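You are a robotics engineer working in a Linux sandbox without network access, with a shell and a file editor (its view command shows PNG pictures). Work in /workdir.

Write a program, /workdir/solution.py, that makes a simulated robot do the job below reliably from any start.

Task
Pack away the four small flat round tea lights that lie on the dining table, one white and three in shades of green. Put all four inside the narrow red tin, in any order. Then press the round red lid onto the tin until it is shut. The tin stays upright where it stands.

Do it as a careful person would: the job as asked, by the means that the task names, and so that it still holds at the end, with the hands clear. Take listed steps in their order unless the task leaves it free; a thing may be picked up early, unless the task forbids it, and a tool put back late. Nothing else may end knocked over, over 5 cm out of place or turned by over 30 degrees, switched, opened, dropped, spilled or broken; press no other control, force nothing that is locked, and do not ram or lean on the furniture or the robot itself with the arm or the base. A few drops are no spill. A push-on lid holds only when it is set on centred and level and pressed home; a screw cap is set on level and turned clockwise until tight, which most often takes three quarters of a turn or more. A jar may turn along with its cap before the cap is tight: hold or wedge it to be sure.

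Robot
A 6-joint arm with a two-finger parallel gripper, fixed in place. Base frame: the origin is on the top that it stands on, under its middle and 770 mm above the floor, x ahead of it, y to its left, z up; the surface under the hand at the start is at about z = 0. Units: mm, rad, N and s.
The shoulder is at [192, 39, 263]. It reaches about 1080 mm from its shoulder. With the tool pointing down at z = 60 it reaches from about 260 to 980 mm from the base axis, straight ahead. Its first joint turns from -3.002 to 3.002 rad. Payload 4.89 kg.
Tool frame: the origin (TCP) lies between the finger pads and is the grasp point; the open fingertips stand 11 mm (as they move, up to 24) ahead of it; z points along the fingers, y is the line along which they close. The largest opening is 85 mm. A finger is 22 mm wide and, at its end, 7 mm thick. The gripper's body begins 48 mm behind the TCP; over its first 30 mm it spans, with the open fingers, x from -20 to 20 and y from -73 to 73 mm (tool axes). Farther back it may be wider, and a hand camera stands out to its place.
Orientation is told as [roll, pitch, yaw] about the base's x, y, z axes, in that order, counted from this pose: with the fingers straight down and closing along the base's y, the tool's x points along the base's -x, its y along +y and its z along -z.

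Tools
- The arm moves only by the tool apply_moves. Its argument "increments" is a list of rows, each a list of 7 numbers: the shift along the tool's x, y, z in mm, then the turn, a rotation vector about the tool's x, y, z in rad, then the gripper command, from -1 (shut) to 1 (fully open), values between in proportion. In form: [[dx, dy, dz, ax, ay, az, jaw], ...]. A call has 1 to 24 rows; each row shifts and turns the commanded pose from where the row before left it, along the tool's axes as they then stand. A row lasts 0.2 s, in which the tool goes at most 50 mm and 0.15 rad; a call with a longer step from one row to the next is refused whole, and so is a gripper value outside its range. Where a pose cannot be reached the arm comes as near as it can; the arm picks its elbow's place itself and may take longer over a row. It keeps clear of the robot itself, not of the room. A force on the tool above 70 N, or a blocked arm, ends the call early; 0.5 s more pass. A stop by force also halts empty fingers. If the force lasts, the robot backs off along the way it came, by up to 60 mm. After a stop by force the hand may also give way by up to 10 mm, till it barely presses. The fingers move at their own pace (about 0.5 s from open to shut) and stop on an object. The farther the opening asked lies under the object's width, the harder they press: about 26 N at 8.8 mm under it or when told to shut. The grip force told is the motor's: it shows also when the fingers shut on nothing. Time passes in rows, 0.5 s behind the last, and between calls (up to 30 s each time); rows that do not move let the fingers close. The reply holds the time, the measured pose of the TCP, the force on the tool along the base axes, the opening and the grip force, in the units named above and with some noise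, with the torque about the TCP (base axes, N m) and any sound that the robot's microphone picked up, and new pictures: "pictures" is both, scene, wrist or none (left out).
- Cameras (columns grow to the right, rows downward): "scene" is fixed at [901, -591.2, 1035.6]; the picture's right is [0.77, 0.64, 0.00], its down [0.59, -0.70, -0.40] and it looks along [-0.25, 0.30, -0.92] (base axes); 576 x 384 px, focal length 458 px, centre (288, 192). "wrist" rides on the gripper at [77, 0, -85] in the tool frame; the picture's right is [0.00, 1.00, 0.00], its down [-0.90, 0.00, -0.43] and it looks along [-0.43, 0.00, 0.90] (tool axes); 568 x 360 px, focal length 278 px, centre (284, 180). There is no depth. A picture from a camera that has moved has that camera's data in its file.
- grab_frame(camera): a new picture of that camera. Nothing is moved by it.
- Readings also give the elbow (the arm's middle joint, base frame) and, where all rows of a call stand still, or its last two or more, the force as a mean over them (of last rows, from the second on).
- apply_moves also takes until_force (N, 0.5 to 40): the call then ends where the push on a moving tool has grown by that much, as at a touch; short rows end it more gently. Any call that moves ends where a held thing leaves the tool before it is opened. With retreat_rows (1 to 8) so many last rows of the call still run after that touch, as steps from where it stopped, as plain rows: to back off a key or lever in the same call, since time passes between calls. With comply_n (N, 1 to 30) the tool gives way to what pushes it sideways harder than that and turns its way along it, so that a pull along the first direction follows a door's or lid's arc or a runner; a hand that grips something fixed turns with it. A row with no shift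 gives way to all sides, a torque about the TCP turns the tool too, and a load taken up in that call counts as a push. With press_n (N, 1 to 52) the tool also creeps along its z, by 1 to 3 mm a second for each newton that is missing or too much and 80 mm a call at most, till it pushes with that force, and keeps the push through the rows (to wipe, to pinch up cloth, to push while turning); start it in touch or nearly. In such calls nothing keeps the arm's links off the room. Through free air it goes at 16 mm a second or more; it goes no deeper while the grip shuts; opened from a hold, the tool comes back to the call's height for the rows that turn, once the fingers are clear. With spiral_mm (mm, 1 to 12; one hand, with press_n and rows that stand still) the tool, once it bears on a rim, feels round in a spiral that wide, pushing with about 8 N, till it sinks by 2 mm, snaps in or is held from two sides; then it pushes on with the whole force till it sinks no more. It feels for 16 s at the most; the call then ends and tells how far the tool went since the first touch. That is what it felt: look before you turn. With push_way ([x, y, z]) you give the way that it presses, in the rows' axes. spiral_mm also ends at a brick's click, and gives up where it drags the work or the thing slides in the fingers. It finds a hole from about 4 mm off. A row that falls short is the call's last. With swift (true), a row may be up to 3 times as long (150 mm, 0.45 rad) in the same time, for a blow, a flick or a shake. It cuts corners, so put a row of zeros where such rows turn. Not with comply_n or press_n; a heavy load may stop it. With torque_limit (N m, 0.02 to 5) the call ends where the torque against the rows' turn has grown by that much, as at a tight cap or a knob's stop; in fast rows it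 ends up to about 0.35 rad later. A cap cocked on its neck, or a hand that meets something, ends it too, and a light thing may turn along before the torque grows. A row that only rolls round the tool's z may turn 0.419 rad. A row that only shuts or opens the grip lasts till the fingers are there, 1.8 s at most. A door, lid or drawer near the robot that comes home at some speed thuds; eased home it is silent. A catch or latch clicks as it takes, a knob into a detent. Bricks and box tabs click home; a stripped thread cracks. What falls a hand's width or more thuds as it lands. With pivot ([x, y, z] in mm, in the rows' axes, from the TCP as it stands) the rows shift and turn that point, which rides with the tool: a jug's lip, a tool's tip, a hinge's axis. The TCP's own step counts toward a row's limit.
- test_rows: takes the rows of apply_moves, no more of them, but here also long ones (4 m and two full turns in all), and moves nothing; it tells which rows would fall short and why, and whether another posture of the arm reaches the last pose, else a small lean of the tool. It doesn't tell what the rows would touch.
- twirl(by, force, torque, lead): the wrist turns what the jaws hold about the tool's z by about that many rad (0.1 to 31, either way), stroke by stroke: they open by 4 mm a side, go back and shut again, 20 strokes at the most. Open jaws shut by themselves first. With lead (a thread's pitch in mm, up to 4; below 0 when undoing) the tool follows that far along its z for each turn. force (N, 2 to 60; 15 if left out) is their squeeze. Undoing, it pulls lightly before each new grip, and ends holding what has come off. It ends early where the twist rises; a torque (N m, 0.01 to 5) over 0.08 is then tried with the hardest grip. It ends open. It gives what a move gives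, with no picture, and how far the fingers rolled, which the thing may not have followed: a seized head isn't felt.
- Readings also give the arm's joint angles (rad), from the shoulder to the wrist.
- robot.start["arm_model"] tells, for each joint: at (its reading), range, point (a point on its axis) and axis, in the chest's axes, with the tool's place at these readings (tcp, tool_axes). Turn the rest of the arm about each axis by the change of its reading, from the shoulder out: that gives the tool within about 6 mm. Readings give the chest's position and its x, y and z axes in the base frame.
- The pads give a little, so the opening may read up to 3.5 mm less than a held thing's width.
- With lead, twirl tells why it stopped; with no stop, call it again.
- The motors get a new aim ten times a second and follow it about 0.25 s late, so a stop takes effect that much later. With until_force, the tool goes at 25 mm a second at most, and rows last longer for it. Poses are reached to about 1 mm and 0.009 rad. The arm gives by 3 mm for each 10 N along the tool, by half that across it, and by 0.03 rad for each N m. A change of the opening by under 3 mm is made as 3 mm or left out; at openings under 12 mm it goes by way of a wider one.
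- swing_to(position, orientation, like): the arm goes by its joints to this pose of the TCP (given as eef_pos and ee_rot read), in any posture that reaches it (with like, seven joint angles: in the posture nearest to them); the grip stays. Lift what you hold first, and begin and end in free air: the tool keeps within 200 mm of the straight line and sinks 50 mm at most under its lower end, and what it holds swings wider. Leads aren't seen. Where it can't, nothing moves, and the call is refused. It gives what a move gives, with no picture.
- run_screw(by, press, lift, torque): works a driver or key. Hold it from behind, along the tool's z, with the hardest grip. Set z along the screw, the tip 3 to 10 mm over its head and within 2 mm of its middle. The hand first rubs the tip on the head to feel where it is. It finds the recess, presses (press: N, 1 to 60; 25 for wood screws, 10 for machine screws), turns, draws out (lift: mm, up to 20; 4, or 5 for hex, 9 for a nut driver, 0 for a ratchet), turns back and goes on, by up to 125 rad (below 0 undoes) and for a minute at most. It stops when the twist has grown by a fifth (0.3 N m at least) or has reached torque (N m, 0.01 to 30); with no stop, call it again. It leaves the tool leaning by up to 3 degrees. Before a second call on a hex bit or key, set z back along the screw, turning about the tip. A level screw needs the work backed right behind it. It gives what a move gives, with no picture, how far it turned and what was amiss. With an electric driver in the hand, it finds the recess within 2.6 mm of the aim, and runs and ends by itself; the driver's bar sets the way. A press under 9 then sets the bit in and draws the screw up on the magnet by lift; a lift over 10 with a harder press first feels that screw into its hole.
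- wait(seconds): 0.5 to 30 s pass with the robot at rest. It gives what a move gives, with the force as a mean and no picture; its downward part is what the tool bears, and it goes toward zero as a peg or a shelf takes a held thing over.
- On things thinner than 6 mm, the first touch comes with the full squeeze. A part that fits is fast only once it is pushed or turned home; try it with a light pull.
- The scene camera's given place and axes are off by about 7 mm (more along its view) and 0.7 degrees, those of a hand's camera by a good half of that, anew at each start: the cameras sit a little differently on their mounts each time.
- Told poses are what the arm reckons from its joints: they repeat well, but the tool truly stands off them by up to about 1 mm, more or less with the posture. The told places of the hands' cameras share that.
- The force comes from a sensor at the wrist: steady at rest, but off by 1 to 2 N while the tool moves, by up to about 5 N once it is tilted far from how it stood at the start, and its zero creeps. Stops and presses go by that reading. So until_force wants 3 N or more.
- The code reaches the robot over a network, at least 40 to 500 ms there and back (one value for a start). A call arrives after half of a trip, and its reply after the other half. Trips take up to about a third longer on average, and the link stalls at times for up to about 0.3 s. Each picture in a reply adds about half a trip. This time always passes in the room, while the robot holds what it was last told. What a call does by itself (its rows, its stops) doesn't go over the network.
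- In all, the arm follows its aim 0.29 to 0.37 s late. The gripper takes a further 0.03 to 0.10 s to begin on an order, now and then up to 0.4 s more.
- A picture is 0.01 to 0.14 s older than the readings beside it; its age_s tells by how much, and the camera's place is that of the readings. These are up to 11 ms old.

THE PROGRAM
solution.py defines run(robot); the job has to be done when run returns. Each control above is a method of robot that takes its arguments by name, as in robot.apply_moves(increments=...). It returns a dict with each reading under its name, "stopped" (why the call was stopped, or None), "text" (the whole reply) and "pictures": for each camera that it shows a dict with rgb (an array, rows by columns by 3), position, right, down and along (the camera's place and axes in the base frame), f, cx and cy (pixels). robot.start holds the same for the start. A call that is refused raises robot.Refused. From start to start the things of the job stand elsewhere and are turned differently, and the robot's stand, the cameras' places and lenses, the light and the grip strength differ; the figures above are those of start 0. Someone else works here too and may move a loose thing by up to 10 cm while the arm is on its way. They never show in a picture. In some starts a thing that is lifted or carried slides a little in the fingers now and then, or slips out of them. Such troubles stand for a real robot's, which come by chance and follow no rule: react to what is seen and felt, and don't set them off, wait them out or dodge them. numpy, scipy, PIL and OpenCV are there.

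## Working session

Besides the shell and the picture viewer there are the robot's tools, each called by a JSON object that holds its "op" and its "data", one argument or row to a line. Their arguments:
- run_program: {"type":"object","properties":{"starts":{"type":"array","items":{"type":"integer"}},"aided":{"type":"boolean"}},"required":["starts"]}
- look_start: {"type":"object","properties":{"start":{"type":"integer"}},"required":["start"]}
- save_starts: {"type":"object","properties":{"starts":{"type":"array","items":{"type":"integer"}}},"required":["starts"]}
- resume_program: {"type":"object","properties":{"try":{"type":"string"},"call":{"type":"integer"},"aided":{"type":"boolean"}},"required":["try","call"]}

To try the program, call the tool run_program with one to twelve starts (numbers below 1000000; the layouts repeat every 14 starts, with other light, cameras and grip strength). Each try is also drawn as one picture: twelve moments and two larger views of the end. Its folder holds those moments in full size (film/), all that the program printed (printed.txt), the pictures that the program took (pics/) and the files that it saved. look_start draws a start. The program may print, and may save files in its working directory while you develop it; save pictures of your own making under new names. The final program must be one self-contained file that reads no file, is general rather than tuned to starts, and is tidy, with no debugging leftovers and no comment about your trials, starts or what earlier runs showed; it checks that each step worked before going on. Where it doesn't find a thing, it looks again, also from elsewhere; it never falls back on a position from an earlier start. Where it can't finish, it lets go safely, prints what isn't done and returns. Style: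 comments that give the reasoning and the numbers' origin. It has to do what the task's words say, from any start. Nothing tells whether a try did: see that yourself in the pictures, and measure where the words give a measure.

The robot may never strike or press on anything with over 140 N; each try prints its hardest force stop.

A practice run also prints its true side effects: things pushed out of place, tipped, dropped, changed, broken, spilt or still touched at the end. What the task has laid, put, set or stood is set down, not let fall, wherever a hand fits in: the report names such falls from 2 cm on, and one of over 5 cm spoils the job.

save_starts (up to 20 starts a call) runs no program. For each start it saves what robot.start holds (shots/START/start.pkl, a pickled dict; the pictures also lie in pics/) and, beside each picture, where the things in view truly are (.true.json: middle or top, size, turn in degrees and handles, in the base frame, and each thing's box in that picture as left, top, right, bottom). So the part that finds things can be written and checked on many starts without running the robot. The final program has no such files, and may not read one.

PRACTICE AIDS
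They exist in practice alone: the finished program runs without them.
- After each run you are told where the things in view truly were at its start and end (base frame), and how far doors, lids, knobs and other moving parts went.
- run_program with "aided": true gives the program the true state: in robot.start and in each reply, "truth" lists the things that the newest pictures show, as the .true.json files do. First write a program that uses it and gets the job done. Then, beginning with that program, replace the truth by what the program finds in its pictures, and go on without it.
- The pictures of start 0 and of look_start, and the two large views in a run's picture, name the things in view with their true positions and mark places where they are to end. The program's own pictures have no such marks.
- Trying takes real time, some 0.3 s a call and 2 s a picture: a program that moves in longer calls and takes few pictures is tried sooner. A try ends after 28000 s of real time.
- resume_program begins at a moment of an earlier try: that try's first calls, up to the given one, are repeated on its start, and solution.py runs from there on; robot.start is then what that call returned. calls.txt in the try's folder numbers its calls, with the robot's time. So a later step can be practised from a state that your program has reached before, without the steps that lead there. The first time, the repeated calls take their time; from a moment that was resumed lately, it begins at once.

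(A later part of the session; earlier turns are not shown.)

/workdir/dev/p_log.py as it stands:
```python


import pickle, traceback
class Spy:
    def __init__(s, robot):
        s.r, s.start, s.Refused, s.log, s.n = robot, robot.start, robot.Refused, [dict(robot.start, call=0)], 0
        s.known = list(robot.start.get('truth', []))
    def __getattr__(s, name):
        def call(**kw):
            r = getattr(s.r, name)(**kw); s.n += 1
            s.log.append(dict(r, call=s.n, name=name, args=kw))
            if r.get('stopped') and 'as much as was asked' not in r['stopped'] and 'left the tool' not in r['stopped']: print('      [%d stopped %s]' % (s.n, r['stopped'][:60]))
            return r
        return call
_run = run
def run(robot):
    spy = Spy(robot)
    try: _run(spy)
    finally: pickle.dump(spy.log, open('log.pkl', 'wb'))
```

```bash
cd /workdir && ls dev runs | head -80 && cat dev/mk.sh && cat dev/p_head.py dev/p_vis.py
```

```text
dev:
base.py
mk.sh
ov.py
p_arm.py
p_head.py
p_job.py
p_job_old.py
p_job_v2.py
p_log.py
p_vis.py
show.py
t_cal.py
t_lid.py
t_mc.py
t_mouthfail.py
t_moves.py
t_plan.py
t_ring.py
t_slide.py
t_stray.py
t_vis.py
x_drop.py
x_flip.py
x_tol.py

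runs:
002_start8
003_start10
004_start7
008_start0
008_start8
009_start0
009_start8
010_start1
010_start2
010_start3
010_start4
010_start5
010_start6
010_start8
010_start9
011_start11
011_start12
011_start13
011_start14
011_start15
011_start16
011_start17
011_start18
011_start19
011_start20
011_start21
011_start22
012_start12
013_start12
013_start21
013_start22
013_start23
013_start24
013_start25
013_start26
013_start27
013_start28
013_start29
013_start47
013_start53
014_start25
014_start5
015_start30
015_start31
015_start32
015_start33
015_start34
015_start35
015_start37
015_start38
016_start39
016_start41
016_start44
cd /workdir; cat dev/p_head.py dev/p_vis.py dev/p_arm.py dev/p_job.py > solution.py
[ "$1" = final ] || cat dev/p_log.py >> solution.py
python3 -m py_compile solution.py && wc -l solution.py
"""Pack four tea lights into the red tin and press its lid on.

Lengths are in mm, angles in rad, forces in N; places are in the base frame.
"""
from collections import namedtuple
from contextlib import suppress

import cv2
import numpy as np
from scipy import ndimage
from scipy.optimize import least_squares
from scipy.spatial.transform import Rotation

# The job's things are upright cylinders on the table (z = 0); these are their sizes.
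LIGHT_R, LIGHT_H = 19.0, 14.0
LID_R, LID_H = 38.0, 16.0
TIN_R, TIN_H = 34.0, 110.0
MOUTH_R = 31.5
SHUT_TOP = 113.0
LIGHT_COUNT = 4
BASE_AXIS = np.array([60.0, 0.0])


# ---------------------------------------------------------------- seeing

def ramp(x, low, high):
    return np.clip((x - low) / (high - low), 0.0, 1.0)


def unit_circle(n):
    angles = np.linspace(0, 2 * np.pi, n, endpoint=False)
    return np.stack([np.cos(angles), np.sin(angles)], axis=1)


def at_height(xy, z):
    xy = np.asarray(xy, float)
    return np.concatenate([xy, np.broadcast_to(z, xy.shape[:-1])[..., None]], axis=-1)


class Camera:
    """A pinhole camera; `error` (shift, turn; in its own axes) corrects the told mount."""

    def __init__(self, picture, error=np.zeros(6)):
        axes = np.column_stack([picture[k] for k in ("right", "down", "along")])
        self.place = np.asarray(picture["position"], float) + axes @ error[:3]
        self.axes = axes @ Rotation.from_rotvec(error[3:]).as_matrix()
        self.f = picture["f"]
        self.centre = np.array([picture["cx"], picture["cy"]]) - 0.5

    def pixels(self, points):
        local = (points - self.place) @ self.axes
        return self.centre + self.f * local[..., :2] / np.maximum(local[..., 2:], 1e-3)

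    def rays(self, pixels):
        return at_height((pixels - self.centre) / self.f, 1.0) @ self.axes.T

    def on_level(self, pixels, z):
        """Where the pixels' rays meet the level plane at height z."""
        rays = self.rays(pixels)
        run = (z - self.place[2]) / np.minimum(rays[..., 2], -0.05)
        return self.place[:2] + rays[..., :2] * run[..., None]


Shape = namedtuple("Shape", "colour radius top foot")
LIGHT = Shape("wax", LIGHT_R, LIGHT_H, LIGHT_H)
LID = Shape("red", LID_R, LID_H, 0.0)
MOUTH = Shape("hollow", MOUTH_R, TIN_H, TIN_H)
LID_ON_TIN = Shape("red", LID_R, SHUT_TOP, SHUT_TOP - LID_H)
Circle = namedtuple("Circle", "xy radius support pixels heights")


class View(Camera):
    """A picture with its camera, and one soft mask (0..1) for each kind of thing."""

    def __init__(self, picture, error=np.zeros(6)):
        super().__init__(picture, error)
        self.picture = picture
        rgb = cv2.GaussianBlur(picture["rgb"].astype(np.float32), (0, 0), 0.6) + 4
        r, g, b = rgb.transpose(2, 0, 1)
        wood = (b < 0.65 * r) & (g > 0.55 * r)
        level = np.median(r[wood]) if wood.any() else 190.0
        self.masks = {
            "wax": ramp(b / r, 0.62, 0.92) * ramp(g / level, 0.3, 0.55),
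            "red": ramp((r - 2 * g + b) / (r + 0.1 * level), 0.12, 0.42),
            "hollow": ramp((r - b) / level, 0.4, 0.1) * ramp(g / level, 0.75, 0.55),
            "brightness": r / level,
        }

    def sample(self, colour, points, outside=0.0):
        uv = self.pixels(points).astype(np.float32)
        return cv2.remap(self.masks[colour].astype(np.float32), uv[..., 0], uv[..., 1], cv2.INTER_LINEAR,
                         borderMode=cv2.BORDER_CONSTANT, borderValue=outside)

    def find(self, shape):
        """All circles of this shape in the picture, the best outlined first."""
        rows, columns = self.picture["rgb"].shape[:2]
        corners = self.on_level(np.array([[0, 0], [columns, 0], [0, rows], [columns, rows]]), shape.top)
        low = np.maximum(corners.min(axis=0), BASE_AXIS - 1250)
        high = np.minimum(corners.max(axis=0), BASE_AXIS + 1250)
        cell = shape.radius / 6
        grid = np.stack(np.meshgrid(*[np.arange(a, b, cell) for a, b in zip(low, high)]), axis=-1)
        if grid.size == 0:
            return []
        top_view = self.sample(shape.colour, at_height(grid, shape.top))
        distance = np.hypot(*np.mgrid[-9:10, -9:10])
        disc, ring = distance <= 5, (distance >= 7) & (distance <= 9)
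        score = cv2.filter2D(top_view, -1, disc / disc.sum() - ring / ring.sum())
        peaks = (score > 0.4) & (score == ndimage.maximum_filter(score, 7))
        peaks &= np.linalg.norm(grid - BASE_AXIS, axis=-1) > 300
        circles = [self.outline(shape, xy) for xy in grid[peaks]]
        found = []
        for circle in sorted(filter(None, circles), key=lambda c: -c.support):
            if all(np.linalg.norm(circle.xy - other.xy) > shape.radius for other in found):
                found.append(circle)
        return found

    def outline(self, shape, xy, least_fill=0.5):
        """Fit the shape's outline near xy; None where no such outline shows."""
        spokes = unit_circle(72)
        pixel = np.linalg.norm(at_height(xy, shape.top) - self.place) / self.f
        radius = shape.radius
        for span in (0.4 * shape.radius, 0.2 * shape.radius, 0.1 * shape.radius):
            span = max(span, 2.5 * pixel)
            facing = np.sum(spokes * (self.place[:2] - xy - radius * spokes), axis=1) > 0
            heights = np.where(facing, shape.foot, shape.top)
            steps = np.arange(radius - span, radius + span, pixel / 4)
            points = at_height(xy + spokes[:, None] * steps[:, None], heights[:, None])
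            edge, clear = falling_edges(self.sample(shape.colour, points, np.nan), steps, pixel)
            if clear.sum() < 20:
                return None
            rim, heights = (xy + spokes * edge[:, None])[clear], heights[clear]
            slack = max(0.6, 0.6 * pixel)

            def misfit(p):
                return np.append(np.linalg.norm(rim - p[:2], axis=1) - p[2], 0.3 * (p[2] - shape.radius))

            fit = least_squares(misfit, [*xy, radius], loss="cauchy", f_scale=slack / 2)
            xy, radius = fit.x[:2], fit.x[2]
        good = np.abs(fit.fun[:-1]) < max(slack, 0.04 * shape.radius)
        inside = at_height(xy + spokes[:, None] * np.linspace(0, 0.75 * radius, 6)[:, None], shape.top)
        filled = self.sample(shape.colour, inside).mean()
        if good.sum() < 24 or abs(radius - shape.radius) > 0.1 * shape.radius + 0.4 * pixel or filled < least_fill:
            return None
        return Circle(xy, radius, good.sum() / len(spokes), self.pixels(at_height(rim, heights))[good], heights[good])

    def shows_inside_of_lid(self, xy):
        radii = np.arange(0.0, 34.0, 2.0)
        spokes = self.sample("brightness", at_height(xy + unit_circle(72)[:, None] * radii[:, None], LID_H))
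        return np.median(spokes[:, radii >= 20].min(axis=1)) < 0.8 * np.median(spokes[:, radii < 14])


def falling_edges(profiles, steps, pixel):
    """For each profile: where it falls most steeply, and whether that is a clear edge."""
    spacing = steps[1] - steps[0]
    seen = ~np.isnan(profiles).any(axis=1)
    profiles = np.nan_to_num(profiles)
    fall = -ndimage.gaussian_filter1d(profiles, 0.5 * pixel / spacing, axis=1, order=1, mode="nearest")
    peak = fall.argmax(axis=1)
    near = np.abs(steps - steps[peak, None]) < 1.6 * pixel + spacing
    weight = np.maximum(fall, 0) * near
    drop = weight.sum(axis=1)
    return weight @ steps / np.maximum(drop, 1e-6), seen & (drop > 0.35)


def find_stray_light(views, tin):
    cell = 3.0
    grid = tin + cell * np.stack(np.mgrid[-190:191, -190:191], axis=-1)
    from_tin = np.linalg.norm(grid - tin, axis=-1)
    away = cell * np.hypot(*np.mgrid[-13:14, -13:14])
    spot, ring = np.exp(-0.5 * (away / 8) ** 2), (away >= 28) & (away <= 38)
    kernel = spot / spot.sum() - 4 * ring / ring.sum()
    best, stray = 0.45, None
    for z in (14, 22, 30, 38, TIN_H + LIGHT_H):
        scores = [cv2.filter2D(view.sample("wax", at_height(grid, z)), -1, kernel) for view in views]
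        possible = from_tin < TIN_R + 10 if z > TIN_H else from_tin > TIN_R + 7
        agreed = np.sort(scores, axis=0)[-3] * possible
        if agreed.max() > best:
            best, stray = agreed.max(), at_height(grid[agreed == agreed.max()][0], z)
    return stray
```

```bash
cd /workdir && cat dev/p_arm.py
```

```text
# ---------------------------------------------------------------- the arm's shape and reach

# Link lengths and joint offsets, from robot.start["arm_model"].
SHOULDER_Z, UPPER_ARM, FOREARM = 263.0, 425.0, 392.0
SIDE_OFFSET, WRIST_SIDE, WRIST_LINK, HAND_LENGTH = 134.0, 127.0, 100.0, 242.0
MAX_SPAN = 811.0   # shoulder to wrist with the elbow still bent by 0.24 rad
MAX_ROLL = 2.88    # the last joint ends at 2.97
FINGER_HALF = 11.0
FULLY_OPEN = 85.0
TRAVEL_Z = 140.0   # fingertip height on the way: 30 mm over the tin, the tallest thing near the work
FAR_SHORT = 20.0
EMPTY = 8.0


def distance(a, b):
    return float(np.linalg.norm(np.subtract(a, b)))


def wrapped(angle):
    return (angle + np.pi) % (2 * np.pi) - np.pi


def tip_length(opening):
    """How far the fingertips stand ahead of the TCP: they swing on 57 mm links (11 open, 24 shut)."""
    return np.sqrt(57.15 ** 2 - (opening / 2 - 5.2) ** 2) - 32.3


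class Pose(namedtuple("Pose", "tcp yaw pitch")):
    """A hand pose whose fingers close level. Pitch leans the hand with its camera on the upper side."""

    @property
    def axes(self):
        return Rotation.from_euler("yz", [self.pitch, self.yaw]).as_matrix() @ np.diag([-1.0, 1.0, -1.0])

    @property
    def wrist_centre(self):
        return self.tcp - HAND_LENGTH * self.axes[:, 2]

    def shifted(self, x=0.0, y=0.0, z=0.0):
        return self._replace(tcp=self.tcp + [x, y, z])

    def tip_z(self, opening):
        """Height of the fingers' lowest corner."""
        return self.tcp[2] - tip_length(opening) * np.cos(self.pitch) - FINGER_HALF * abs(np.sin(self.pitch))

    def with_tips_at(self, z, opening):
        return self.shifted(z=z - self.tip_z(opening))

    def within_reach(self):
        """The pose, drawn toward the base as far as the arm's reach asks."""
        pose, out = self, self.wrist_centre[:2] - BASE_AXIS
        while Posture(pose).span > MAX_SPAN + 1:
            pose = pose.shifted(*(-2 * out / np.linalg.norm(out)))
        return pose


def pinch_pose(xy, yaw, pitch, tip_z, width):
    toward_corner = np.sign(pitch) * np.interp(np.degrees(abs(pitch)), [0, 20, 40, 55], [0, 2, 8, FINGER_HALF])
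    pinch = [-toward_corner, 0, tip_length(width)]
    axes = Pose(None, yaw, pitch).axes
    return Pose(at_height(xy, 0.0) - axes @ pinch, yaw, pitch).with_tips_at(tip_z, width)


class Posture:
    """Where the arm's joints stand for a pose (elbow up), solved in closed form."""

    def __init__(self, pose):
        axes, self.centre = pose.axes, pose.wrist_centre
        out = self.centre[:2] - BASE_AXIS
        self.bearing, self.distance = np.arctan2(out[1], out[0]), np.linalg.norm(out)
        heading = self.bearing - np.arcsin(min(SIDE_OFFSET / self.distance, 1.0))
        self.left = np.array([-np.sin(heading), np.cos(heading), 0.0])
        self.link = np.cross(axes[:, 2], self.left)
        self.link /= np.linalg.norm(self.link)
        self.wrist = self.centre - WRIST_LINK * self.link
        self.shoulder = at_height(BASE_AXIS, SHOULDER_Z) + SIDE_OFFSET * self.left
        self.span = np.linalg.norm(self.wrist - self.shoulder)
        self.roll = np.arctan2(np.cross(-self.link, axes[:, 0]) @ axes[:, 2], -self.link @ axes[:, 0])
        self.reachable = 250 < self.span <= MAX_SPAN and abs(self.roll) <= MAX_ROLL

    def link_centres(self):
        """Points along the forearm and the wrist's three housings."""
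        along = (self.wrist - self.shoulder) / self.span
        run = (self.span ** 2 + UPPER_ARM ** 2 - FOREARM ** 2) / (2 * self.span)
        elbow = self.shoulder + run * along + np.sqrt(max(UPPER_ARM ** 2 - run ** 2, 0)) * np.cross(along, self.left)
        side = WRIST_SIDE * self.left
        ends = [(elbow - side, self.wrist - side), (self.wrist - 1.2 * side, self.wrist),
                (self.wrist - 25 * self.link, self.centre)]
        return np.concatenate([np.linspace(a, b, 16) for a, b in ends])


LINK_RADIUS = 46.0


def hand_points(opening):
    """Points that fill the hand, in the tool frame; its boxes are measured in side views of it."""
    def box(*spans):
        ticks = [np.linspace(a, b, int(np.ceil((b - a) / 12)) + 1) for a, b in spans]
        return np.stack(np.meshgrid(*ticks), axis=-1).reshape(-1, 3)

    half, tip = opening / 2, tip_length(opening)
    pad = box((-FINGER_HALF, FINGER_HALF), (half, half + 8), (tip - 38, tip))
    back = box((-8, 8), (half + 8, half + 14), (tip - 38, tip - 6))
    finger = np.concatenate([pad, back])
    linkage = box((-20, 20), (-73, 73), (-100, tip - 38))
    barrel = at_height(np.tile(39 * unit_circle(16), (12, 1, 1)), np.linspace(-240, -100, 12)[:, None]).reshape(-1, 3)
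    rear_box = box((-56, -32), (-19, 19), (-124, -84))
    camera = box((38, 99), (-16, 16), (-132, -84))
    line_of_sight = np.linspace([77, 0, -85], [0, 0, 0], 12)
    return np.concatenate([finger, finger * [1, -1, 1], linkage, barrel, rear_box, camera, line_of_sight])


def gap(points, obstacles):
    """Least distance from the points to upright cylinders (x, y, radius, height); below 0 inside."""
    aside = np.linalg.norm(points[:, None, :2] - obstacles[:, :2], axis=2) - obstacles[:, 2]
    above = points[:, 2:] - obstacles[:, 3]
    return np.min(np.hypot(np.maximum(aside, 0), np.maximum(above, 0)) + np.minimum(np.maximum(aside, above), 0))


def clearance(pose, hand, obstacles):
    return min(gap(pose.tcp + hand @ pose.axes.T, obstacles),
               gap(Posture(pose).link_centres(), obstacles) - LINK_RADIUS)


def path_between(start, goal, step):
    """Poses from start to goal, at most `step` mm and 0.14 rad apart.

    The wrist goes round the base, which keeps it within reach, and the hand turns
    the way that does not cross the end of the last joint's range.
    """
    a, b = Posture(start), Posture(goal)
    swing = wrapped(b.bearing) - wrapped(a.bearing)
    natural = swing - (b.roll - a.roll)
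    turn = natural + wrapped(goal.yaw - start.yaw - natural)

    def pose_at(t):
        bearing, distance = a.bearing + t * swing, a.distance + t * (b.distance - a.distance)
        pose = Pose(np.zeros(3), start.yaw + t * turn, start.pitch + t * (goal.pitch - start.pitch))
        xy = BASE_AXIS + distance * np.array([np.cos(bearing), np.sin(bearing)]) + HAND_LENGTH * pose.axes[:2, 2]
        return pose._replace(tcp=at_height(xy, start.tcp[2] + t * (goal.tcp[2] - start.tcp[2])))

    speed = 20 * np.linalg.norm(np.diff([pose_at(t).tcp for t in np.linspace(0, 1, 21)], axis=0), axis=1).max()
    count = int(np.ceil(max(speed / step, np.hypot(turn, goal.pitch - start.pitch) / 0.14, 1)))
    return [pose_at(k / count).within_reach() for k in range(1, count + 1)]


# ---------------------------------------------------------------- moving

class Lost(Exception):
    """The held thing has left the fingers."""


class Blocked(Exception):
    """A move through what should be free air was stopped."""


class Arm:
    """Moves in base-frame poses, and keeps the newest readings."""

    def __init__(self, robot):
        self.robot = robot
        self.reading = robot.start
        self.asked = FULLY_OPEN
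        self.holding = False
        self.snapped = False

    @property
    def tcp(self):
        return np.array(self.reading["eef_pos"], float)

    @property
    def axes(self):
        return Rotation.from_euler("xyz", self.reading["ee_rot"]).as_matrix() @ np.diag([-1.0, 1.0, -1.0])

    @property
    def pose(self):
        return Pose(self.tcp, self.reading["ee_rot"][2], self.reading["ee_rot"][1])

    @property
    def opening(self):
        return self.reading["grip_width"]

    def take_in(self, reading):
        self.reading = reading
        self.snapped |= "snap" in (reading.get("heard") or "")
        if self.holding and (self.opening < EMPTY or "left the tool" in (reading["stopped"] or "")):
            self.holding = False
            raise Lost
        return reading["stopped"]

    def send(self, steps, **options):
        jaw = float(np.clip(2 * self.asked / FULLY_OPEN - 1, -1, 1))
        return self.take_in(self.robot.apply_moves(increments=[[*map(float, s), jaw] for s in steps], **options))

    def follow(self, poses, **options):
        """Go through the poses, from the measured one on. Returns why it was stopped, or None."""
        for first in range(0, len(poses), 24):
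            tcp, axes, steps = self.tcp, self.axes, []
            for pose in poses[first:first + 24]:
                turn = Rotation.from_matrix(axes.T @ pose.axes).as_rotvec()
                shift = axes.T @ (pose.tcp - tcp)
                turn *= min(1.0, 0.149 / max(np.linalg.norm(turn), 1e-9))
                shift *= min(1.0, 49.9 / max(np.linalg.norm(shift), 1e-9))
                steps.append([*shift, *turn])
                tcp, axes = tcp + axes @ shift, axes @ Rotation.from_rotvec(turn).as_matrix()
            stopped = self.send(steps, **options)
            if stopped or distance(self.tcp, tcp) > FAR_SHORT:
                break
        return stopped

    def move(self, *goals, within=3.0):
        """Go through free air by way of the goals, and trim the end to so many mm. False if it fell far short."""
        poses = [self.pose]
        for goal in goals:
            poses += path_between(poses[-1], goal, 35.0 if self.holding else 44.0)
        end, poses = poses[-1], poses[1:]
        for _ in range(4):
            stopped = self.follow(poses)
            if stopped:
                raise Blocked(stopped)
            if not within < distance(self.tcp, end.tcp) < FAR_SHORT:
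                break
            poses = [end]
        return distance(self.tcp, end.tcp) < FAR_SHORT

    def raised(self, pose, tip_z):
        return pose.shifted(z=max(0.0, tip_z - pose.tip_z(self.opening if self.holding else min(self.opening, self.asked))))

    def travel(self, goal, within=3.0):
        """Rise to travelling height, cross over, and sink to the goal."""
        above = self.raised(goal, TRAVEL_Z)
        if self.move(self.raised(self.pose, TRAVEL_Z), above, goal, within=within):
            return
        # The robot's own body bars the way. A swing by the joints gets round it, but may sink by 50 mm.
        self.move(self.raised(self.pose, TRAVEL_Z + 50))
        high = self.raised(goal, TRAVEL_Z + 50).within_reach()
        self.take_in(self.robot.swing_to(position=high.tcp.tolist(), orientation=[0.0, high.pitch, wrapped(high.yaw)],
                                         like=list(self.reading["joint angles"])))
        if not self.move(above, goal, within=within):
            raise Blocked("the arm can't get there")

    def lower(self, goal, step=2.5):
        """Go to the goal slowly, so many mm a row; True if something is touched on the way."""
        return bool(self.follow(path_between(self.pose, goal, step), until_force=4.0))

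    def press(self, force, rows):
        """Push straight down with this force for so many rows."""
        down = self.axes.T @ [0.0, 0.0, -1.0]
        self.send([np.zeros(6)] * rows, press_n=force, push_way=down.tolist())

    def set_opening(self, opening):
        self.asked, self.holding = min(opening, FULLY_OPEN), False
        self.send([np.zeros(6)])

    def grip(self):
        """Shut the fingers; True if they stop on something."""
        self.set_opening(0.0)
        self.holding = self.opening > EMPTY
        return self.holding

    def picture(self, camera):
        self.send([np.zeros(6)], pictures=camera)
        return self.reading["pictures"]
```

```bash
cd /workdir && cat dev/p_job.py dev/p_log.py
```

```text
# ---------------------------------------------------------------- knowing where things are

SURE = 0.8
SAME_PLACE = 25.0
NAMES = {LIGHT: "a tea light", LID: "the lid", MOUTH: "the tin"}
CALIBRATION_VIEWS = ((200, 0.0, 0), (140, -1.6, 0), (140, 0.0, -10), (140, 1.6, 0), (170, 2.7, 45))
SEARCH_STATIONS = ((400, 0.0, 0.0), (680, 0.0, 0.0), (680, 0.4, 0.0), (830, 0.25, 1.6), (830, 0.0, 2.8),
                   (830, -0.25, -1.6), (680, -0.4, 0.0))


class GiveUp(Exception):
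    """The job can't be finished."""


def backed_off(pose, by):
    """The pose moved away from its camera's side, so that the camera sees what the fingers hid."""
    return pose.shifted(by * np.cos(pose.yaw), by * np.sin(pose.yaw))


def viewpoint(xy, tip_z, roll, back=0.0):
    out = xy - BASE_AXIS
    yaw = np.arctan2(out[1], out[0]) - np.arcsin(SIDE_OFFSET / np.linalg.norm(out)) - roll
    return backed_off(pinch_pose(xy, yaw, 0.0, tip_z, FULLY_OPEN), back).within_reach()


def fit_mount(sightings):
    def misfit(p):
        rims = [Camera(picture, p[:6]).on_level(c.pixels, c.heights) for picture, c in sightings]
        off = np.linalg.norm(np.concatenate(rims) - p[6:8], axis=1) - p[8]
        return np.concatenate([off, p[:3] / 4.0, p[3:6] / 0.007, [(p[8] - MOUTH_R) / 0.7]])

    fit = least_squares(misfit, [*np.zeros(6), *sightings[0][1].xy, MOUTH_R], x_scale=[1] * 3 + [0.005] * 3 + [1] * 3)
    return fit.x[:6], fit.x[6:8], np.sqrt(np.mean(fit.fun[:-7] ** 2))


class Table:
    """Where the tin, the lid and the loose tea lights were last seen, and the ways to look for them."""

    def __init__(self, arm):
        self.arm = arm
        self.first_view = View(arm.reading["pictures"]["scene"])
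        self.mount = np.zeros(6)
        self.scene_shift = np.zeros(2)
        self.places = {MOUTH: [], LID: [], LIGHT: []}
        self.search_views = []

    @property
    def tin(self):
        return self.places[MOUTH][0]

    def obstacles(self, target, xy):
        return np.array([[*place, TIN_R if shape is MOUTH else shape.radius, shape.top]
                         for shape, known in self.places.items() for place in known
                         if shape is not target or distance(place, xy) > SAME_PLACE])

    def note(self, view, rough=False):
        seen = {}
        for shape, known in self.places.items():
            seen[shape] = [c.xy + rough * self.scene_shift for c in view.find(shape) if c.support >= SURE]
            if shape is LIGHT and self.places[MOUTH]:
                seen[shape] = [xy for xy in seen[shape] if not self.seen_through_mouth(view, xy)]
            for xy in seen[shape][:LIGHT_COUNT if shape is LIGHT else 1]:
                others = [old for old in known if distance(old, xy) > SAME_PLACE]
                if len(others) == len(known) or not (rough or shape is MOUTH):
                    known[:] = [*others, xy] if shape is LIGHT else [xy]
        return seen

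    def seen_through_mouth(self, view, xy):
        return distance(view.on_level(view.pixels(at_height(xy, LIGHT_H)), TIN_H), self.tin) < MOUTH_R

    def forget(self, shape, xy):
        self.places[shape] = [old for old in self.places[shape] if distance(old, xy) > SAME_PLACE]

    def wrist_view(self):
        return View(self.arm.picture("wrist")["wrist"], self.mount)

    def look_round(self):
        """Look with both cameras; returns the kinds of things that were seen."""
        pictures = self.arm.picture("both")
        self.search_views.append(View(pictures["wrist"], self.mount))
        seen = self.note(View(pictures["scene"]), rough=True), self.note(self.search_views[-1])
        return [shape for shape in self.places if seen[0][shape] or seen[1][shape]]

    def search(self, shape, stations=SEARCH_STATIONS):
        """Look from one station after another till such a thing is seen; True if it is."""
        middle = self.tin if self.places[MOUTH] else self.first_view.on_level(self.first_view.centre, 0.0)
        bearing = np.arctan2(*(middle - BASE_AXIS)[::-1])
        self.search_views = []
        if len(stations) > 1: print("search", NAMES.get(shape))
        for reach, swing, roll in stations:
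            xy = BASE_AXIS + reach * np.array([np.cos(bearing + swing), np.sin(bearing + swing)])
            self.arm.travel(viewpoint(xy, 300.0, roll))
            if shape in self.look_round():
                return True
        return False

    def locate(self, shape, afresh=False):
        if (afresh or not self.places[shape]) and not self.search(shape):
            raise GiveUp(f"{NAMES[shape]} is nowhere to be seen")
        return self.places[shape][0]

    def sight_mouth(self, view):
        for circle in view.find(MOUTH):
            if circle.support >= (0.45 if distance(circle.xy, self.tin) < 15 else SURE):
                self.places[MOUTH] = [circle.xy]
                return circle
        return None

    def calibrate(self):
        self.note(self.first_view, rough=True)
        first_tin = list(self.places[MOUTH])
        for attempt in range(4):
            self.locate(MOUTH, afresh=attempt > 0)
            sightings = []
            for tip_z, roll, back in CALIBRATION_VIEWS:
                self.arm.travel(viewpoint(self.tin, tip_z, roll, back))
                view = self.wrist_view()
                mouth = self.sight_mouth(view)
                if mouth:
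                    sightings.append((view.picture, mouth))
            if len(sightings) >= 4:
                mount, tin, misfit = fit_mount(sightings)
                if misfit < 0.6:
                    break
            print("calibration repeated", len(sightings), self.tin)
        else:
            raise GiveUp("the views of the tin don't agree")
        self.mount = mount
        if first_tin and distance(tin, first_tin[0]) < 45:
            self.scene_shift = tin - first_tin[0]
        self.places = {MOUTH: [], LID: [], LIGHT: []}
        self.note(self.first_view, rough=True)
        self.places[MOUTH] = [tin]


# ---------------------------------------------------------------- the job

GRIP_TIP_Z = 2.5
LOW_LOOK = 32.0
OPENINGS = {LIGHT: 56.0, LID: FULLY_OPEN}
YAWS = np.radians(np.arange(0, 360, 5))
PITCHES = np.radians(sorted(range(-20, 60, 5), key=abs))
SEATED_TIP_Z = 104.0
SEATED_TOP = 117.0


class Job:
    def __init__(self, robot):
        self.arm = Arm(robot)
        self.table = Table(self.arm)
        self.grasp = None
        self.packed = 0

    # ---- choosing poses

    def plan_over_tin(self, pitches, width):
        roll_now = Posture(self.arm.pose).roll
        for pitch in pitches:
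            poses = [pinch_pose(self.table.tin, yaw, pitch, TRAVEL_Z, width) for yaw in YAWS]
            for over in sorted(poses, key=lambda pose: abs(Posture(pose).roll - roll_now)):
                if all(Posture(pose).reachable for pose in (over, backed_off(over, TIN_R + width / 2))):
                    return over
        return None

    def plan_grasp(self, shape, xy, floor=0.0, pitches=PITCHES):
        """The best clear grasp and its cost; (None, inf) if there is none."""
        width, opening = 2 * shape.radius, OPENINGS[shape]
        hand, obstacles = hand_points(opening), self.table.obstacles(shape, xy)
        roll_now = Posture(self.arm.pose).roll
        best, least = None, np.inf
        for pitch in pitches:
            lean = abs(np.degrees(pitch))
            if lean > least or not self.plan_over_tin([pitch], width):
                continue
            for yaw in YAWS:
                pose = pinch_pose(xy, yaw, pitch, floor + GRIP_TIP_Z, width)
                posture = Posture(pose)
                cost = lean + abs(posture.roll - roll_now)
                if cost < least and posture.reachable and Posture(pose.with_tips_at(TRAVEL_Z, opening)).reachable:
                    room = clearance(pose, hand, obstacles)
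                    cost += 3 * max(0, 12 - room) + 0.3 * max(0, 30 - room)
                    if room > 2 and cost < least:
                        best, least = pose, cost
        return best, least

    # ---- taking and setting down

    def hover_over(self, shape, xy):
        """Look at the thing from above. Returns its place and the view; no place if it has gone."""
        for _ in range(3):
            grasp, _ = self.plan_grasp(shape, xy)
            self.arm.asked = OPENINGS[shape]
            self.arm.travel(grasp.with_tips_at(TRAVEL_Z, 2 * shape.radius) if grasp else viewpoint(xy, 200.0, 0.0))
            view = self.table.wrist_view()
            self.table.forget(shape, xy)
            near = [place for place in self.table.note(view)[shape] if distance(place, xy) < SAME_PLACE]
            if not near:
                return None, view
            moved, xy = distance(near[0], xy), near[0]
            if moved < 10:
                break
        return xy, view

    def pick(self, shape, xy, pitches=PITCHES):
        """Take the thing that lies flat on the table at xy; True if it is held."""
        width = 2 * shape.radius
        grasp, _ = self.plan_grasp(shape, xy, pitches=pitches)
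        if grasp is None:
            print("no grasp", xy.round())
            return False
        self.arm.travel(grasp.shifted(z=LOW_LOOK))
        circle = self.table.wrist_view().outline(shape, xy)
        if circle is None or circle.support < 0.55 or distance(circle.xy, xy) > 6:
            print("moved late", circle and (circle.xy - xy, circle.support))
            return False
        self.grasp = grasp.shifted(*(circle.xy - xy))
        return self.take(shape, self.grasp, width)

    def take(self, shape, grasp, width=None):
        """Sink round the thing and shut; True if it is held, at this width if one is given."""
        arm = self.arm
        arm.move(grasp.shifted(z=LOW_LOOK - 4), within=1.0)
        if not arm.lower(grasp) and arm.grip() and abs(arm.opening - (width or arm.opening)) < 4:
            self.table.forget(shape, grasp.tcp[:2])
            return True
        print("touched or missed", arm.tcp, arm.opening)
        arm.set_opening(OPENINGS[shape])
        return False

    def let_go(self):
        """Set a held thing down where it was taken from, and lift the hand clear."""
        arm = self.arm
        if arm.holding:
            with suppress(Lost):
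                arm.travel(self.grasp.shifted(z=LOW_LOOK))
                arm.lower(self.grasp.shifted(z=-1))
            arm.set_opening(arm.opening + 15)
        arm.move(arm.raised(arm.pose, 200.0))

    def after_slip(self, shape):
        print("SLIP", NAMES[shape], round(distance(self.arm.tcp[:2], self.table.tin)))
        self.arm.set_opening(OPENINGS[shape])
        self.let_go()
        self.table.look_round()

    # ---- at the tin

    def inspect_tin(self, pitches=PITCHES, width=0.0):
        """Measure the tin from above, with a held thing this wide clear of its rim.

        Returns the lid's place if it lies on the tin, else None.
        """
        table = self.table
        for _ in range(4):
            tin = table.tin
            self.arm.travel(backed_off(self.over_tin(pitches, width), TIN_R + width / 2))
            view = table.wrist_view()
            lids = [c.xy for c in view.find(LID_ON_TIN) if c.support > 0.5 and distance(c.xy, tin) < TIN_R]
            if lids and not self.arm.holding:
                return lids[0]
            if not table.sight_mouth(view):
                table.locate(MOUTH, afresh=True)
            elif distance(table.tin, tin) < 10:
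                return None
            print("tin moved", tin, table.tin)
        raise GiveUp("the tin's mouth can't be made out")

    def over_tin(self, pitches, width):
        over = self.plan_over_tin(pitches, width)
        if over is None:
            raise GiveUp("the tin is out of reach")
        return over

    # ---- the tea lights

    def put_in_tin(self):
        arm, table, width, pitches = self.arm, self.table, 2 * LIGHT_R, [self.grasp.pitch]
        for attempt in range(3):
            over = self.over_tin(pitches, width)
            arm.travel(over.with_tips_at(130, width), within=2.0)
            mouth = table.wrist_view().outline(MOUTH, table.tin, least_fill=0.0)
            in_place = attempt > 0 or (mouth and distance(mouth.xy, table.tin) < 5)
            if in_place and not arm.lower(over.with_tips_at(TIN_H + 1.5, width)):
                arm.set_opening(max(arm.opening, width) + 6)
                self.packed += 1
                return
            print("release refused", mouth and (mouth.xy - table.tin, mouth.support))
            self.inspect_tin(pitches, width)
        raise GiveUp("a tea light won't go into the tin")

    def pick_flat_light(self):
        xy = min(self.table.places[LIGHT], key=lambda place: self.plan_grasp(LIGHT, place)[1])
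        xy, _ = self.hover_over(LIGHT, xy)
        return xy is not None and self.pick(LIGHT, xy)

    def pick_stray_light(self, stray):
        xy, on_lid = stray[:2], any(distance(stray[:2], lid) < LID_R for lid in self.table.places[LID])
        floor = TIN_H if stray[2] > TIN_H else LID_H * on_lid
        self.grasp, _ = self.plan_grasp(LIGHT, xy, floor)
        print("stray", stray.round(), floor, self.grasp is not None)
        if self.grasp is None:
            return False
        self.arm.asked = OPENINGS[LIGHT]
        self.arm.travel(self.grasp.shifted(z=LOW_LOOK + 10))
        return self.take(LIGHT, self.grasp)

    def pack_lights(self):
        table, failures, slips_by_tin = self.table, 0, 0
        for _ in range(25):
            all_in = self.packed >= LIGHT_COUNT
            try:
                if failures < 3 and (table.places[LIGHT] or table.search(LIGHT, SEARCH_STATIONS[:1 if all_in else None])):
                    held = self.pick_flat_light()
                elif all_in:
                    return
                else:
                    if failures >= 3:
                        table.search(None)
                    stray = find_stray_light(table.search_views, table.tin)
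                    if stray is None:
                        break
                    held = self.pick_stray_light(stray)
                failures = 0 if held else failures % 3 + 1
                if held:
                    self.put_in_tin()
            except Lost:
                slips_by_tin += distance(self.arm.tcp[:2], table.tin) < 150
                self.after_slip(LIGHT)
        else:
            raise GiveUp("a tea light can't be taken")
        if table.places[LIGHT] or self.packed + slips_by_tin < LIGHT_COUNT:
            raise GiveUp("a tea light can't be found or taken")
        print("A tea light slipped over the tin and is not on the table, so it is taken to be inside.")
        self.packed = LIGHT_COUNT

    # ---- the lid

    def seat_lid(self):
        """Lower the held lid over the rim and let go of it there; set it down again if it won't sink."""
        arm, width = self.arm, 2 * LID_R
        over = self.over_tin([self.grasp.pitch], width)
        arm.travel(over.with_tips_at(125, width), within=0.6)
        for _ in range(5):
            unloaded = np.array(arm.reading["ft_torque"])
            if not arm.lower(over.with_tips_at(96, width), step=1.25):
                break
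            print("lid", round(arm.pose.tip_z(width), 1), end=" ")
            if arm.snapped or arm.pose.tip_z(width) < SEATED_TIP_Z:
                arm.set_opening(FULLY_OPEN)
                return
            arm.press(4, rows=4)
            torque = arm.reading["ft_torque"] - unloaded
            to_contact = np.array([-torque[1], torque[0]])
            over = over.shifted(*(1.3 * to_contact / max(np.linalg.norm(to_contact), 0.05)))
            arm.move(arm.pose.with_tips_at(125, width), over.with_tips_at(125, width), within=0.6)
        self.let_go()

    def press_lid(self, xy):
        """Press the lid that lies on the tin at xy; True once it has snapped shut."""
        arm, over = self.arm, self.over_tin(PITCHES, 0.0)
        over = over.shifted(*(xy - self.table.tin)) if distance(xy, self.table.tin) > 8 else over
        arm.set_opening(0.0)
        arm.travel(over.with_tips_at(TRAVEL_Z - 4, 0.0), within=1.5)
        if not arm.lower(over.with_tips_at(SHUT_TOP - 6, 0.0), step=1.25):
            return False
        print("top", round(arm.pose.tip_z(0.0), 1), arm.snapped, end=" ")
        if arm.pose.tip_z(0.0) > SEATED_TOP and not arm.snapped:
            self.take_lid_off(xy)
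            return False
        for force in (25, 40):
            arm.press(force, rows=10)
            print("pressed", round(arm.pose.tip_z(0.0), 1), arm.snapped)
            if arm.snapped:
                return True
        raise GiveUp("the lid sits on the tin and was pressed, but no snap was heard")

    def take_lid_off(self, xy):
        self.let_go()
        grasp, _ = self.plan_grasp(LID, xy, floor=TIN_H - 8, pitches=[self.grasp.pitch])
        print("take off", grasp is not None)
        if grasp:
            self.arm.asked = FULLY_OPEN
            self.arm.travel(grasp.shifted(z=LOW_LOOK + 10))
            self.take(LID, grasp)
            self.let_go()

    def turn_lid_over(self, xy):
        arm, width = self.arm, 2 * LID_R
        release, _ = self.plan_grasp(LID, xy, pitches=np.radians([-55]))
        print("turn over", release is not None)
        if release and self.pick(LID, xy, pitches=np.radians([60])):
            arm.move(arm.raised(arm.pose, 220.0), arm.raised(release, 220.0), release.shifted(z=60))
            arm.lower(release.shifted(z=20))
            arm.set_opening(FULLY_OPEN)
            arm.move(arm.raised(arm.pose, 220.0))
            self.table.places[LID] = [xy]

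    def close_tin(self):
        self.table.places[LIGHT] = []
        for _ in range(12):
            try:
                on_tin = self.inspect_tin()
                if on_tin is not None:
                    if self.press_lid(on_tin):
                        return
                    continue
                xy, view = self.hover_over(LID, self.table.locate(LID))
                if xy is None:
                    continue
                if view.shows_inside_of_lid(xy):
                    self.turn_lid_over(xy)
                elif self.pick(LID, xy):
                    self.seat_lid()
            except Lost:
                self.after_slip(LID)
        raise GiveUp("the lid won't go on")


def run(robot):
    job = Job(robot)
    try:
        job.table.calibrate()
        job.pack_lights()
        job.close_tin()
    except (GiveUp, Blocked, robot.Refused) as reason:
        print(f"Not done: {job.packed} of {LIGHT_COUNT} tea lights are in the tin, and it is not known to be shut: {reason}.")
    try:
        job.let_go()
    except (Blocked, robot.Refused) as reason:
        print(f"Not done: the hand could not be lifted clear: {reason}.")


import pickle, traceback
class Spy:
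    def __init__(s, robot):
        s.r, s.start, s.Refused, s.log, s.n = robot, robot.start, robot.Refused, [dict(robot.start, call=0)], 0
        s.known = list(robot.start.get('truth', []))
    def __getattr__(s, name):
        def call(**kw):
            r = getattr(s.r, name)(**kw); s.n += 1
            s.log.append(dict(r, call=s.n, name=name, args=kw))
            if r.get('stopped') and 'as much as was asked' not in r['stopped'] and 'left the tool' not in r['stopped']: print('      [%d stopped %s]' % (s.n, r['stopped'][:60]))
            return r
        return call
_run = run
def run(robot):
    spy = Spy(robot)
    try: _run(spy)
    finally: pickle.dump(spy.log, open('log.pkl', 'wb'))
```

```bash
cd /workdir && ls runs | tail -20; ls runs/018_start40; cat runs/018_start40/printed.txt; cat runs/018_start52/printed.txt; cat dev/show.py; cat dev/x_drop.py; cat dev/x_flip.py
```

```text
015_start38
016_start39
016_start41
016_start44
017_start39
017_start41
017_start44
017_start48
018_start40
018_start42
018_start43
018_start45
018_start46
018_start49
018_start50
018_start51
018_start52
018_start54
018_start55
018_start56
calls.txt
film
film.png
log.pkl
pics
printed.txt
solution.py
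lid 108.1 lid 108.4 lid 108.0 lid 108.4 lid 117.7 search the lid
lid 101.0 top 113.2 False pressed 111.4 True
moved late None
SLIP a tea light 137
search the lid
search the lid
lid 100.8 top 113.5 False pressed 111.7 True
import pickle,sys
exec(open('dev/p_head.py').read()+open('dev/p_vis.py').read()+open('dev/p_arm.py').read())
# usage: show.py colour run:call[:cam] ...
ims=[];col=sys.argv[1]
for a in sys.argv[2:]:
    r,c,*cam=a.split(':');cam=(cam or ['wrist'])[0]
    L=pickle.load(open(f'runs/{r}/log.pkl','rb'))
    l=[l for l in L if l['call']>=int(c) and cam in (l.get('pictures') or {})][0]
    v=View(l['pictures'][cam]);print(r,l['call'],l['eef_pos'],l['grip_width'])
    im=cv2.resize(v.picture['rgb'],(568,360))
    if col!='-': im=np.vstack([im,cv2.resize((v.masks[col]*255).astype('u1'),(568,360))[...,None].repeat(3,2)])
    ims.append(im)
while len(ims)>3 and len(ims)%3: ims.append(ims[0]*0)
cv2.imwrite('my/a.png',np.vstack([np.hstack(ims[k:k+3]) for k in range(0,len(ims),3)])[:,:,::-1])
_approach = Job.approach_tin
_todo = {38.0: 1, 76.0: 1}
def approach(self, pitch, width):
    over = _approach(self, pitch, width)
    rng = np.random.default_rng(int(abs(self.arm.robot.start['eef_pos'][0]) * 10 + width))
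    if _todo[width] and (width > 50 or self.packed == 2):
        _todo[width] -= 1
        d = rng.uniform(22, 50) if width < 50 else rng.uniform(0, 65)
        self.arm.move(backed_off(over, d))
        self.arm.set_opening(self.arm.opening + 9)
        self.arm.robot.wait(seconds=2)
        self.arm.move(self.arm.pose.shifted(z=80))
        self.arm.picture("both")
        name = 'tea light' if width < 50 else 'storage tin lid'
        print('DROP', name, round(d), [(np.round(np.array(t['centre']) - [*self.tin, 0]).tolist(), t['tilt']) for t in self.arm.reading['truth'] if t['name'] == name and distance(t['centre'][:2], self.tin) < 330 and all(distance(t['centre'][:2], p) > 20 for p in self.places[LIGHT])], 'call', self.arm.robot.n)
        raise Lost
    return over
Job.approach_tin = approach
def _run(robot):
    job = Job(robot); arm = job.arm
    job.calibrate()
    lights = sorted(job.places[LIGHT], key=lambda p: distance(p, BASE_AXIS))
    for k, (xy, back, z) in enumerate(zip(lights[:3], (-75, -40, -75), (75, 34, 75))):
        arm.asked = 56
        xy = job.hover_over(LIGHT, xy)
        out = xy - BASE_AXIS
        yaw0 = np.arctan2(out[1], out[0])
        best = None
        for yaw in YAWS:
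            g = pinch_pose(xy, yaw, np.radians(50), 2.5, 38)
            r = Pose(at_height(xy, z), yaw, np.radians(back))
            obs = np.array([[*job.tin, 34, 110]])
            if all(Posture(p).reachable for p in (g, r, r.shifted(z=120), g.shifted(z=120))):
                c = min(clearance(p, hand_points(56), obs) for p in (g, r))
                c = min(c, min(Posture(p).link_centres()[:, 2].min() - 50 for p in (g, r)))
                if best is None or c > best[0]: best = c, g, r
        c, g, r = best
        print(k, xy, c)
        if c < 5: continue
        arm.travel(g.shifted(z=25)); arm.lower(g); arm.grip(38)
        arm.move(g.shifted(z=150), r.shifted(z=130), r.shifted(z=20)); arm.lower(r)
        arm.set_opening(56)
        arm.move(r.shifted(z=150))
        arm.travel(viewpoint(xy, 140, 0.0)); arm.picture("both")
        print(arm.reading.get('call'), [(t['centre'], t['tilt']) for t in arm.reading['truth'] if t['name'] == 'tea light' and distance(t['centre'][:2], xy) < 120], robot.n)
        arm.travel(viewpoint(xy, 60, 0.0)); arm.picture("wrist")
```

```bash
cd /workdir && cat > dev/t_log.py <<'EOF'
import pickle, sys, numpy as np
np.set_printoptions(precision=1, suppress=True, linewidth=200)
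log = pickle.load(open(f'runs/{sys.argv[1]}/log.pkl','rb'))
a = int(sys.argv[2]) if len(sys.argv)>2 else 0
b = int(sys.argv[3]) if len(sys.argv)>3 else 10000
if a < 0: a += len(log)
for r in log[a:b]:
    args = {k:v for k,v in r.get('args',{}).items() if k not in('increments','push_way')}
    n = len(r.get('args',{}).get('increments',[]))
    t = {x['name'][:12]: np.round(x.get('middle', x.get('top')),1).tolist() for x in r.get('truth',[]) if any(w in x['name'] for w in sys.argv[4:])}
    print(r['call'], n, np.array(r['eef_pos']), 'p%.0f'%np.degrees(r['ee_rot'][1]), 'w', r['grip_width'], 'F', np.array(r['contact_force']), 'T', np.round(r['ft_torque'],2).tolist(), args or '', (r.get('stopped') or '')[:20], r.get('heard') or '', t or '')
EOF
python3 dev/t_log.py 018_start40 -62 1000 lid | head -50
```

```text
58 1 [ 240.3 -356.4  310.3] p-0 w 44.9 F [ 0.2  0.2 -0.3] T [-0.02, 0.03, -0.02] {'pictures': 'both'}   Traceback (most recent call last):
  File "/workdir/dev/t_log.py", line 10, in <module>
    t = {x['name'][:12]: np.round(x.get('middle', x.get('top')),1).tolist() for x in r.get('truth',[]) if any(w in x['name'] for w in sys.argv[4:])}
                         ~~~~~~~~^^^^^^^^^^^^^^^^^^^^^^^^^^^^^^^^^
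    return _wrapfunc(a, 'round', decimals=decimals, out=out)
    return _wrapit(obj, method, *args, **kwds)
    result = getattr(arr, method)(*args, **kwds)
TypeError: unsupported operand type(s) for *: 'NoneType' and 'float'
```

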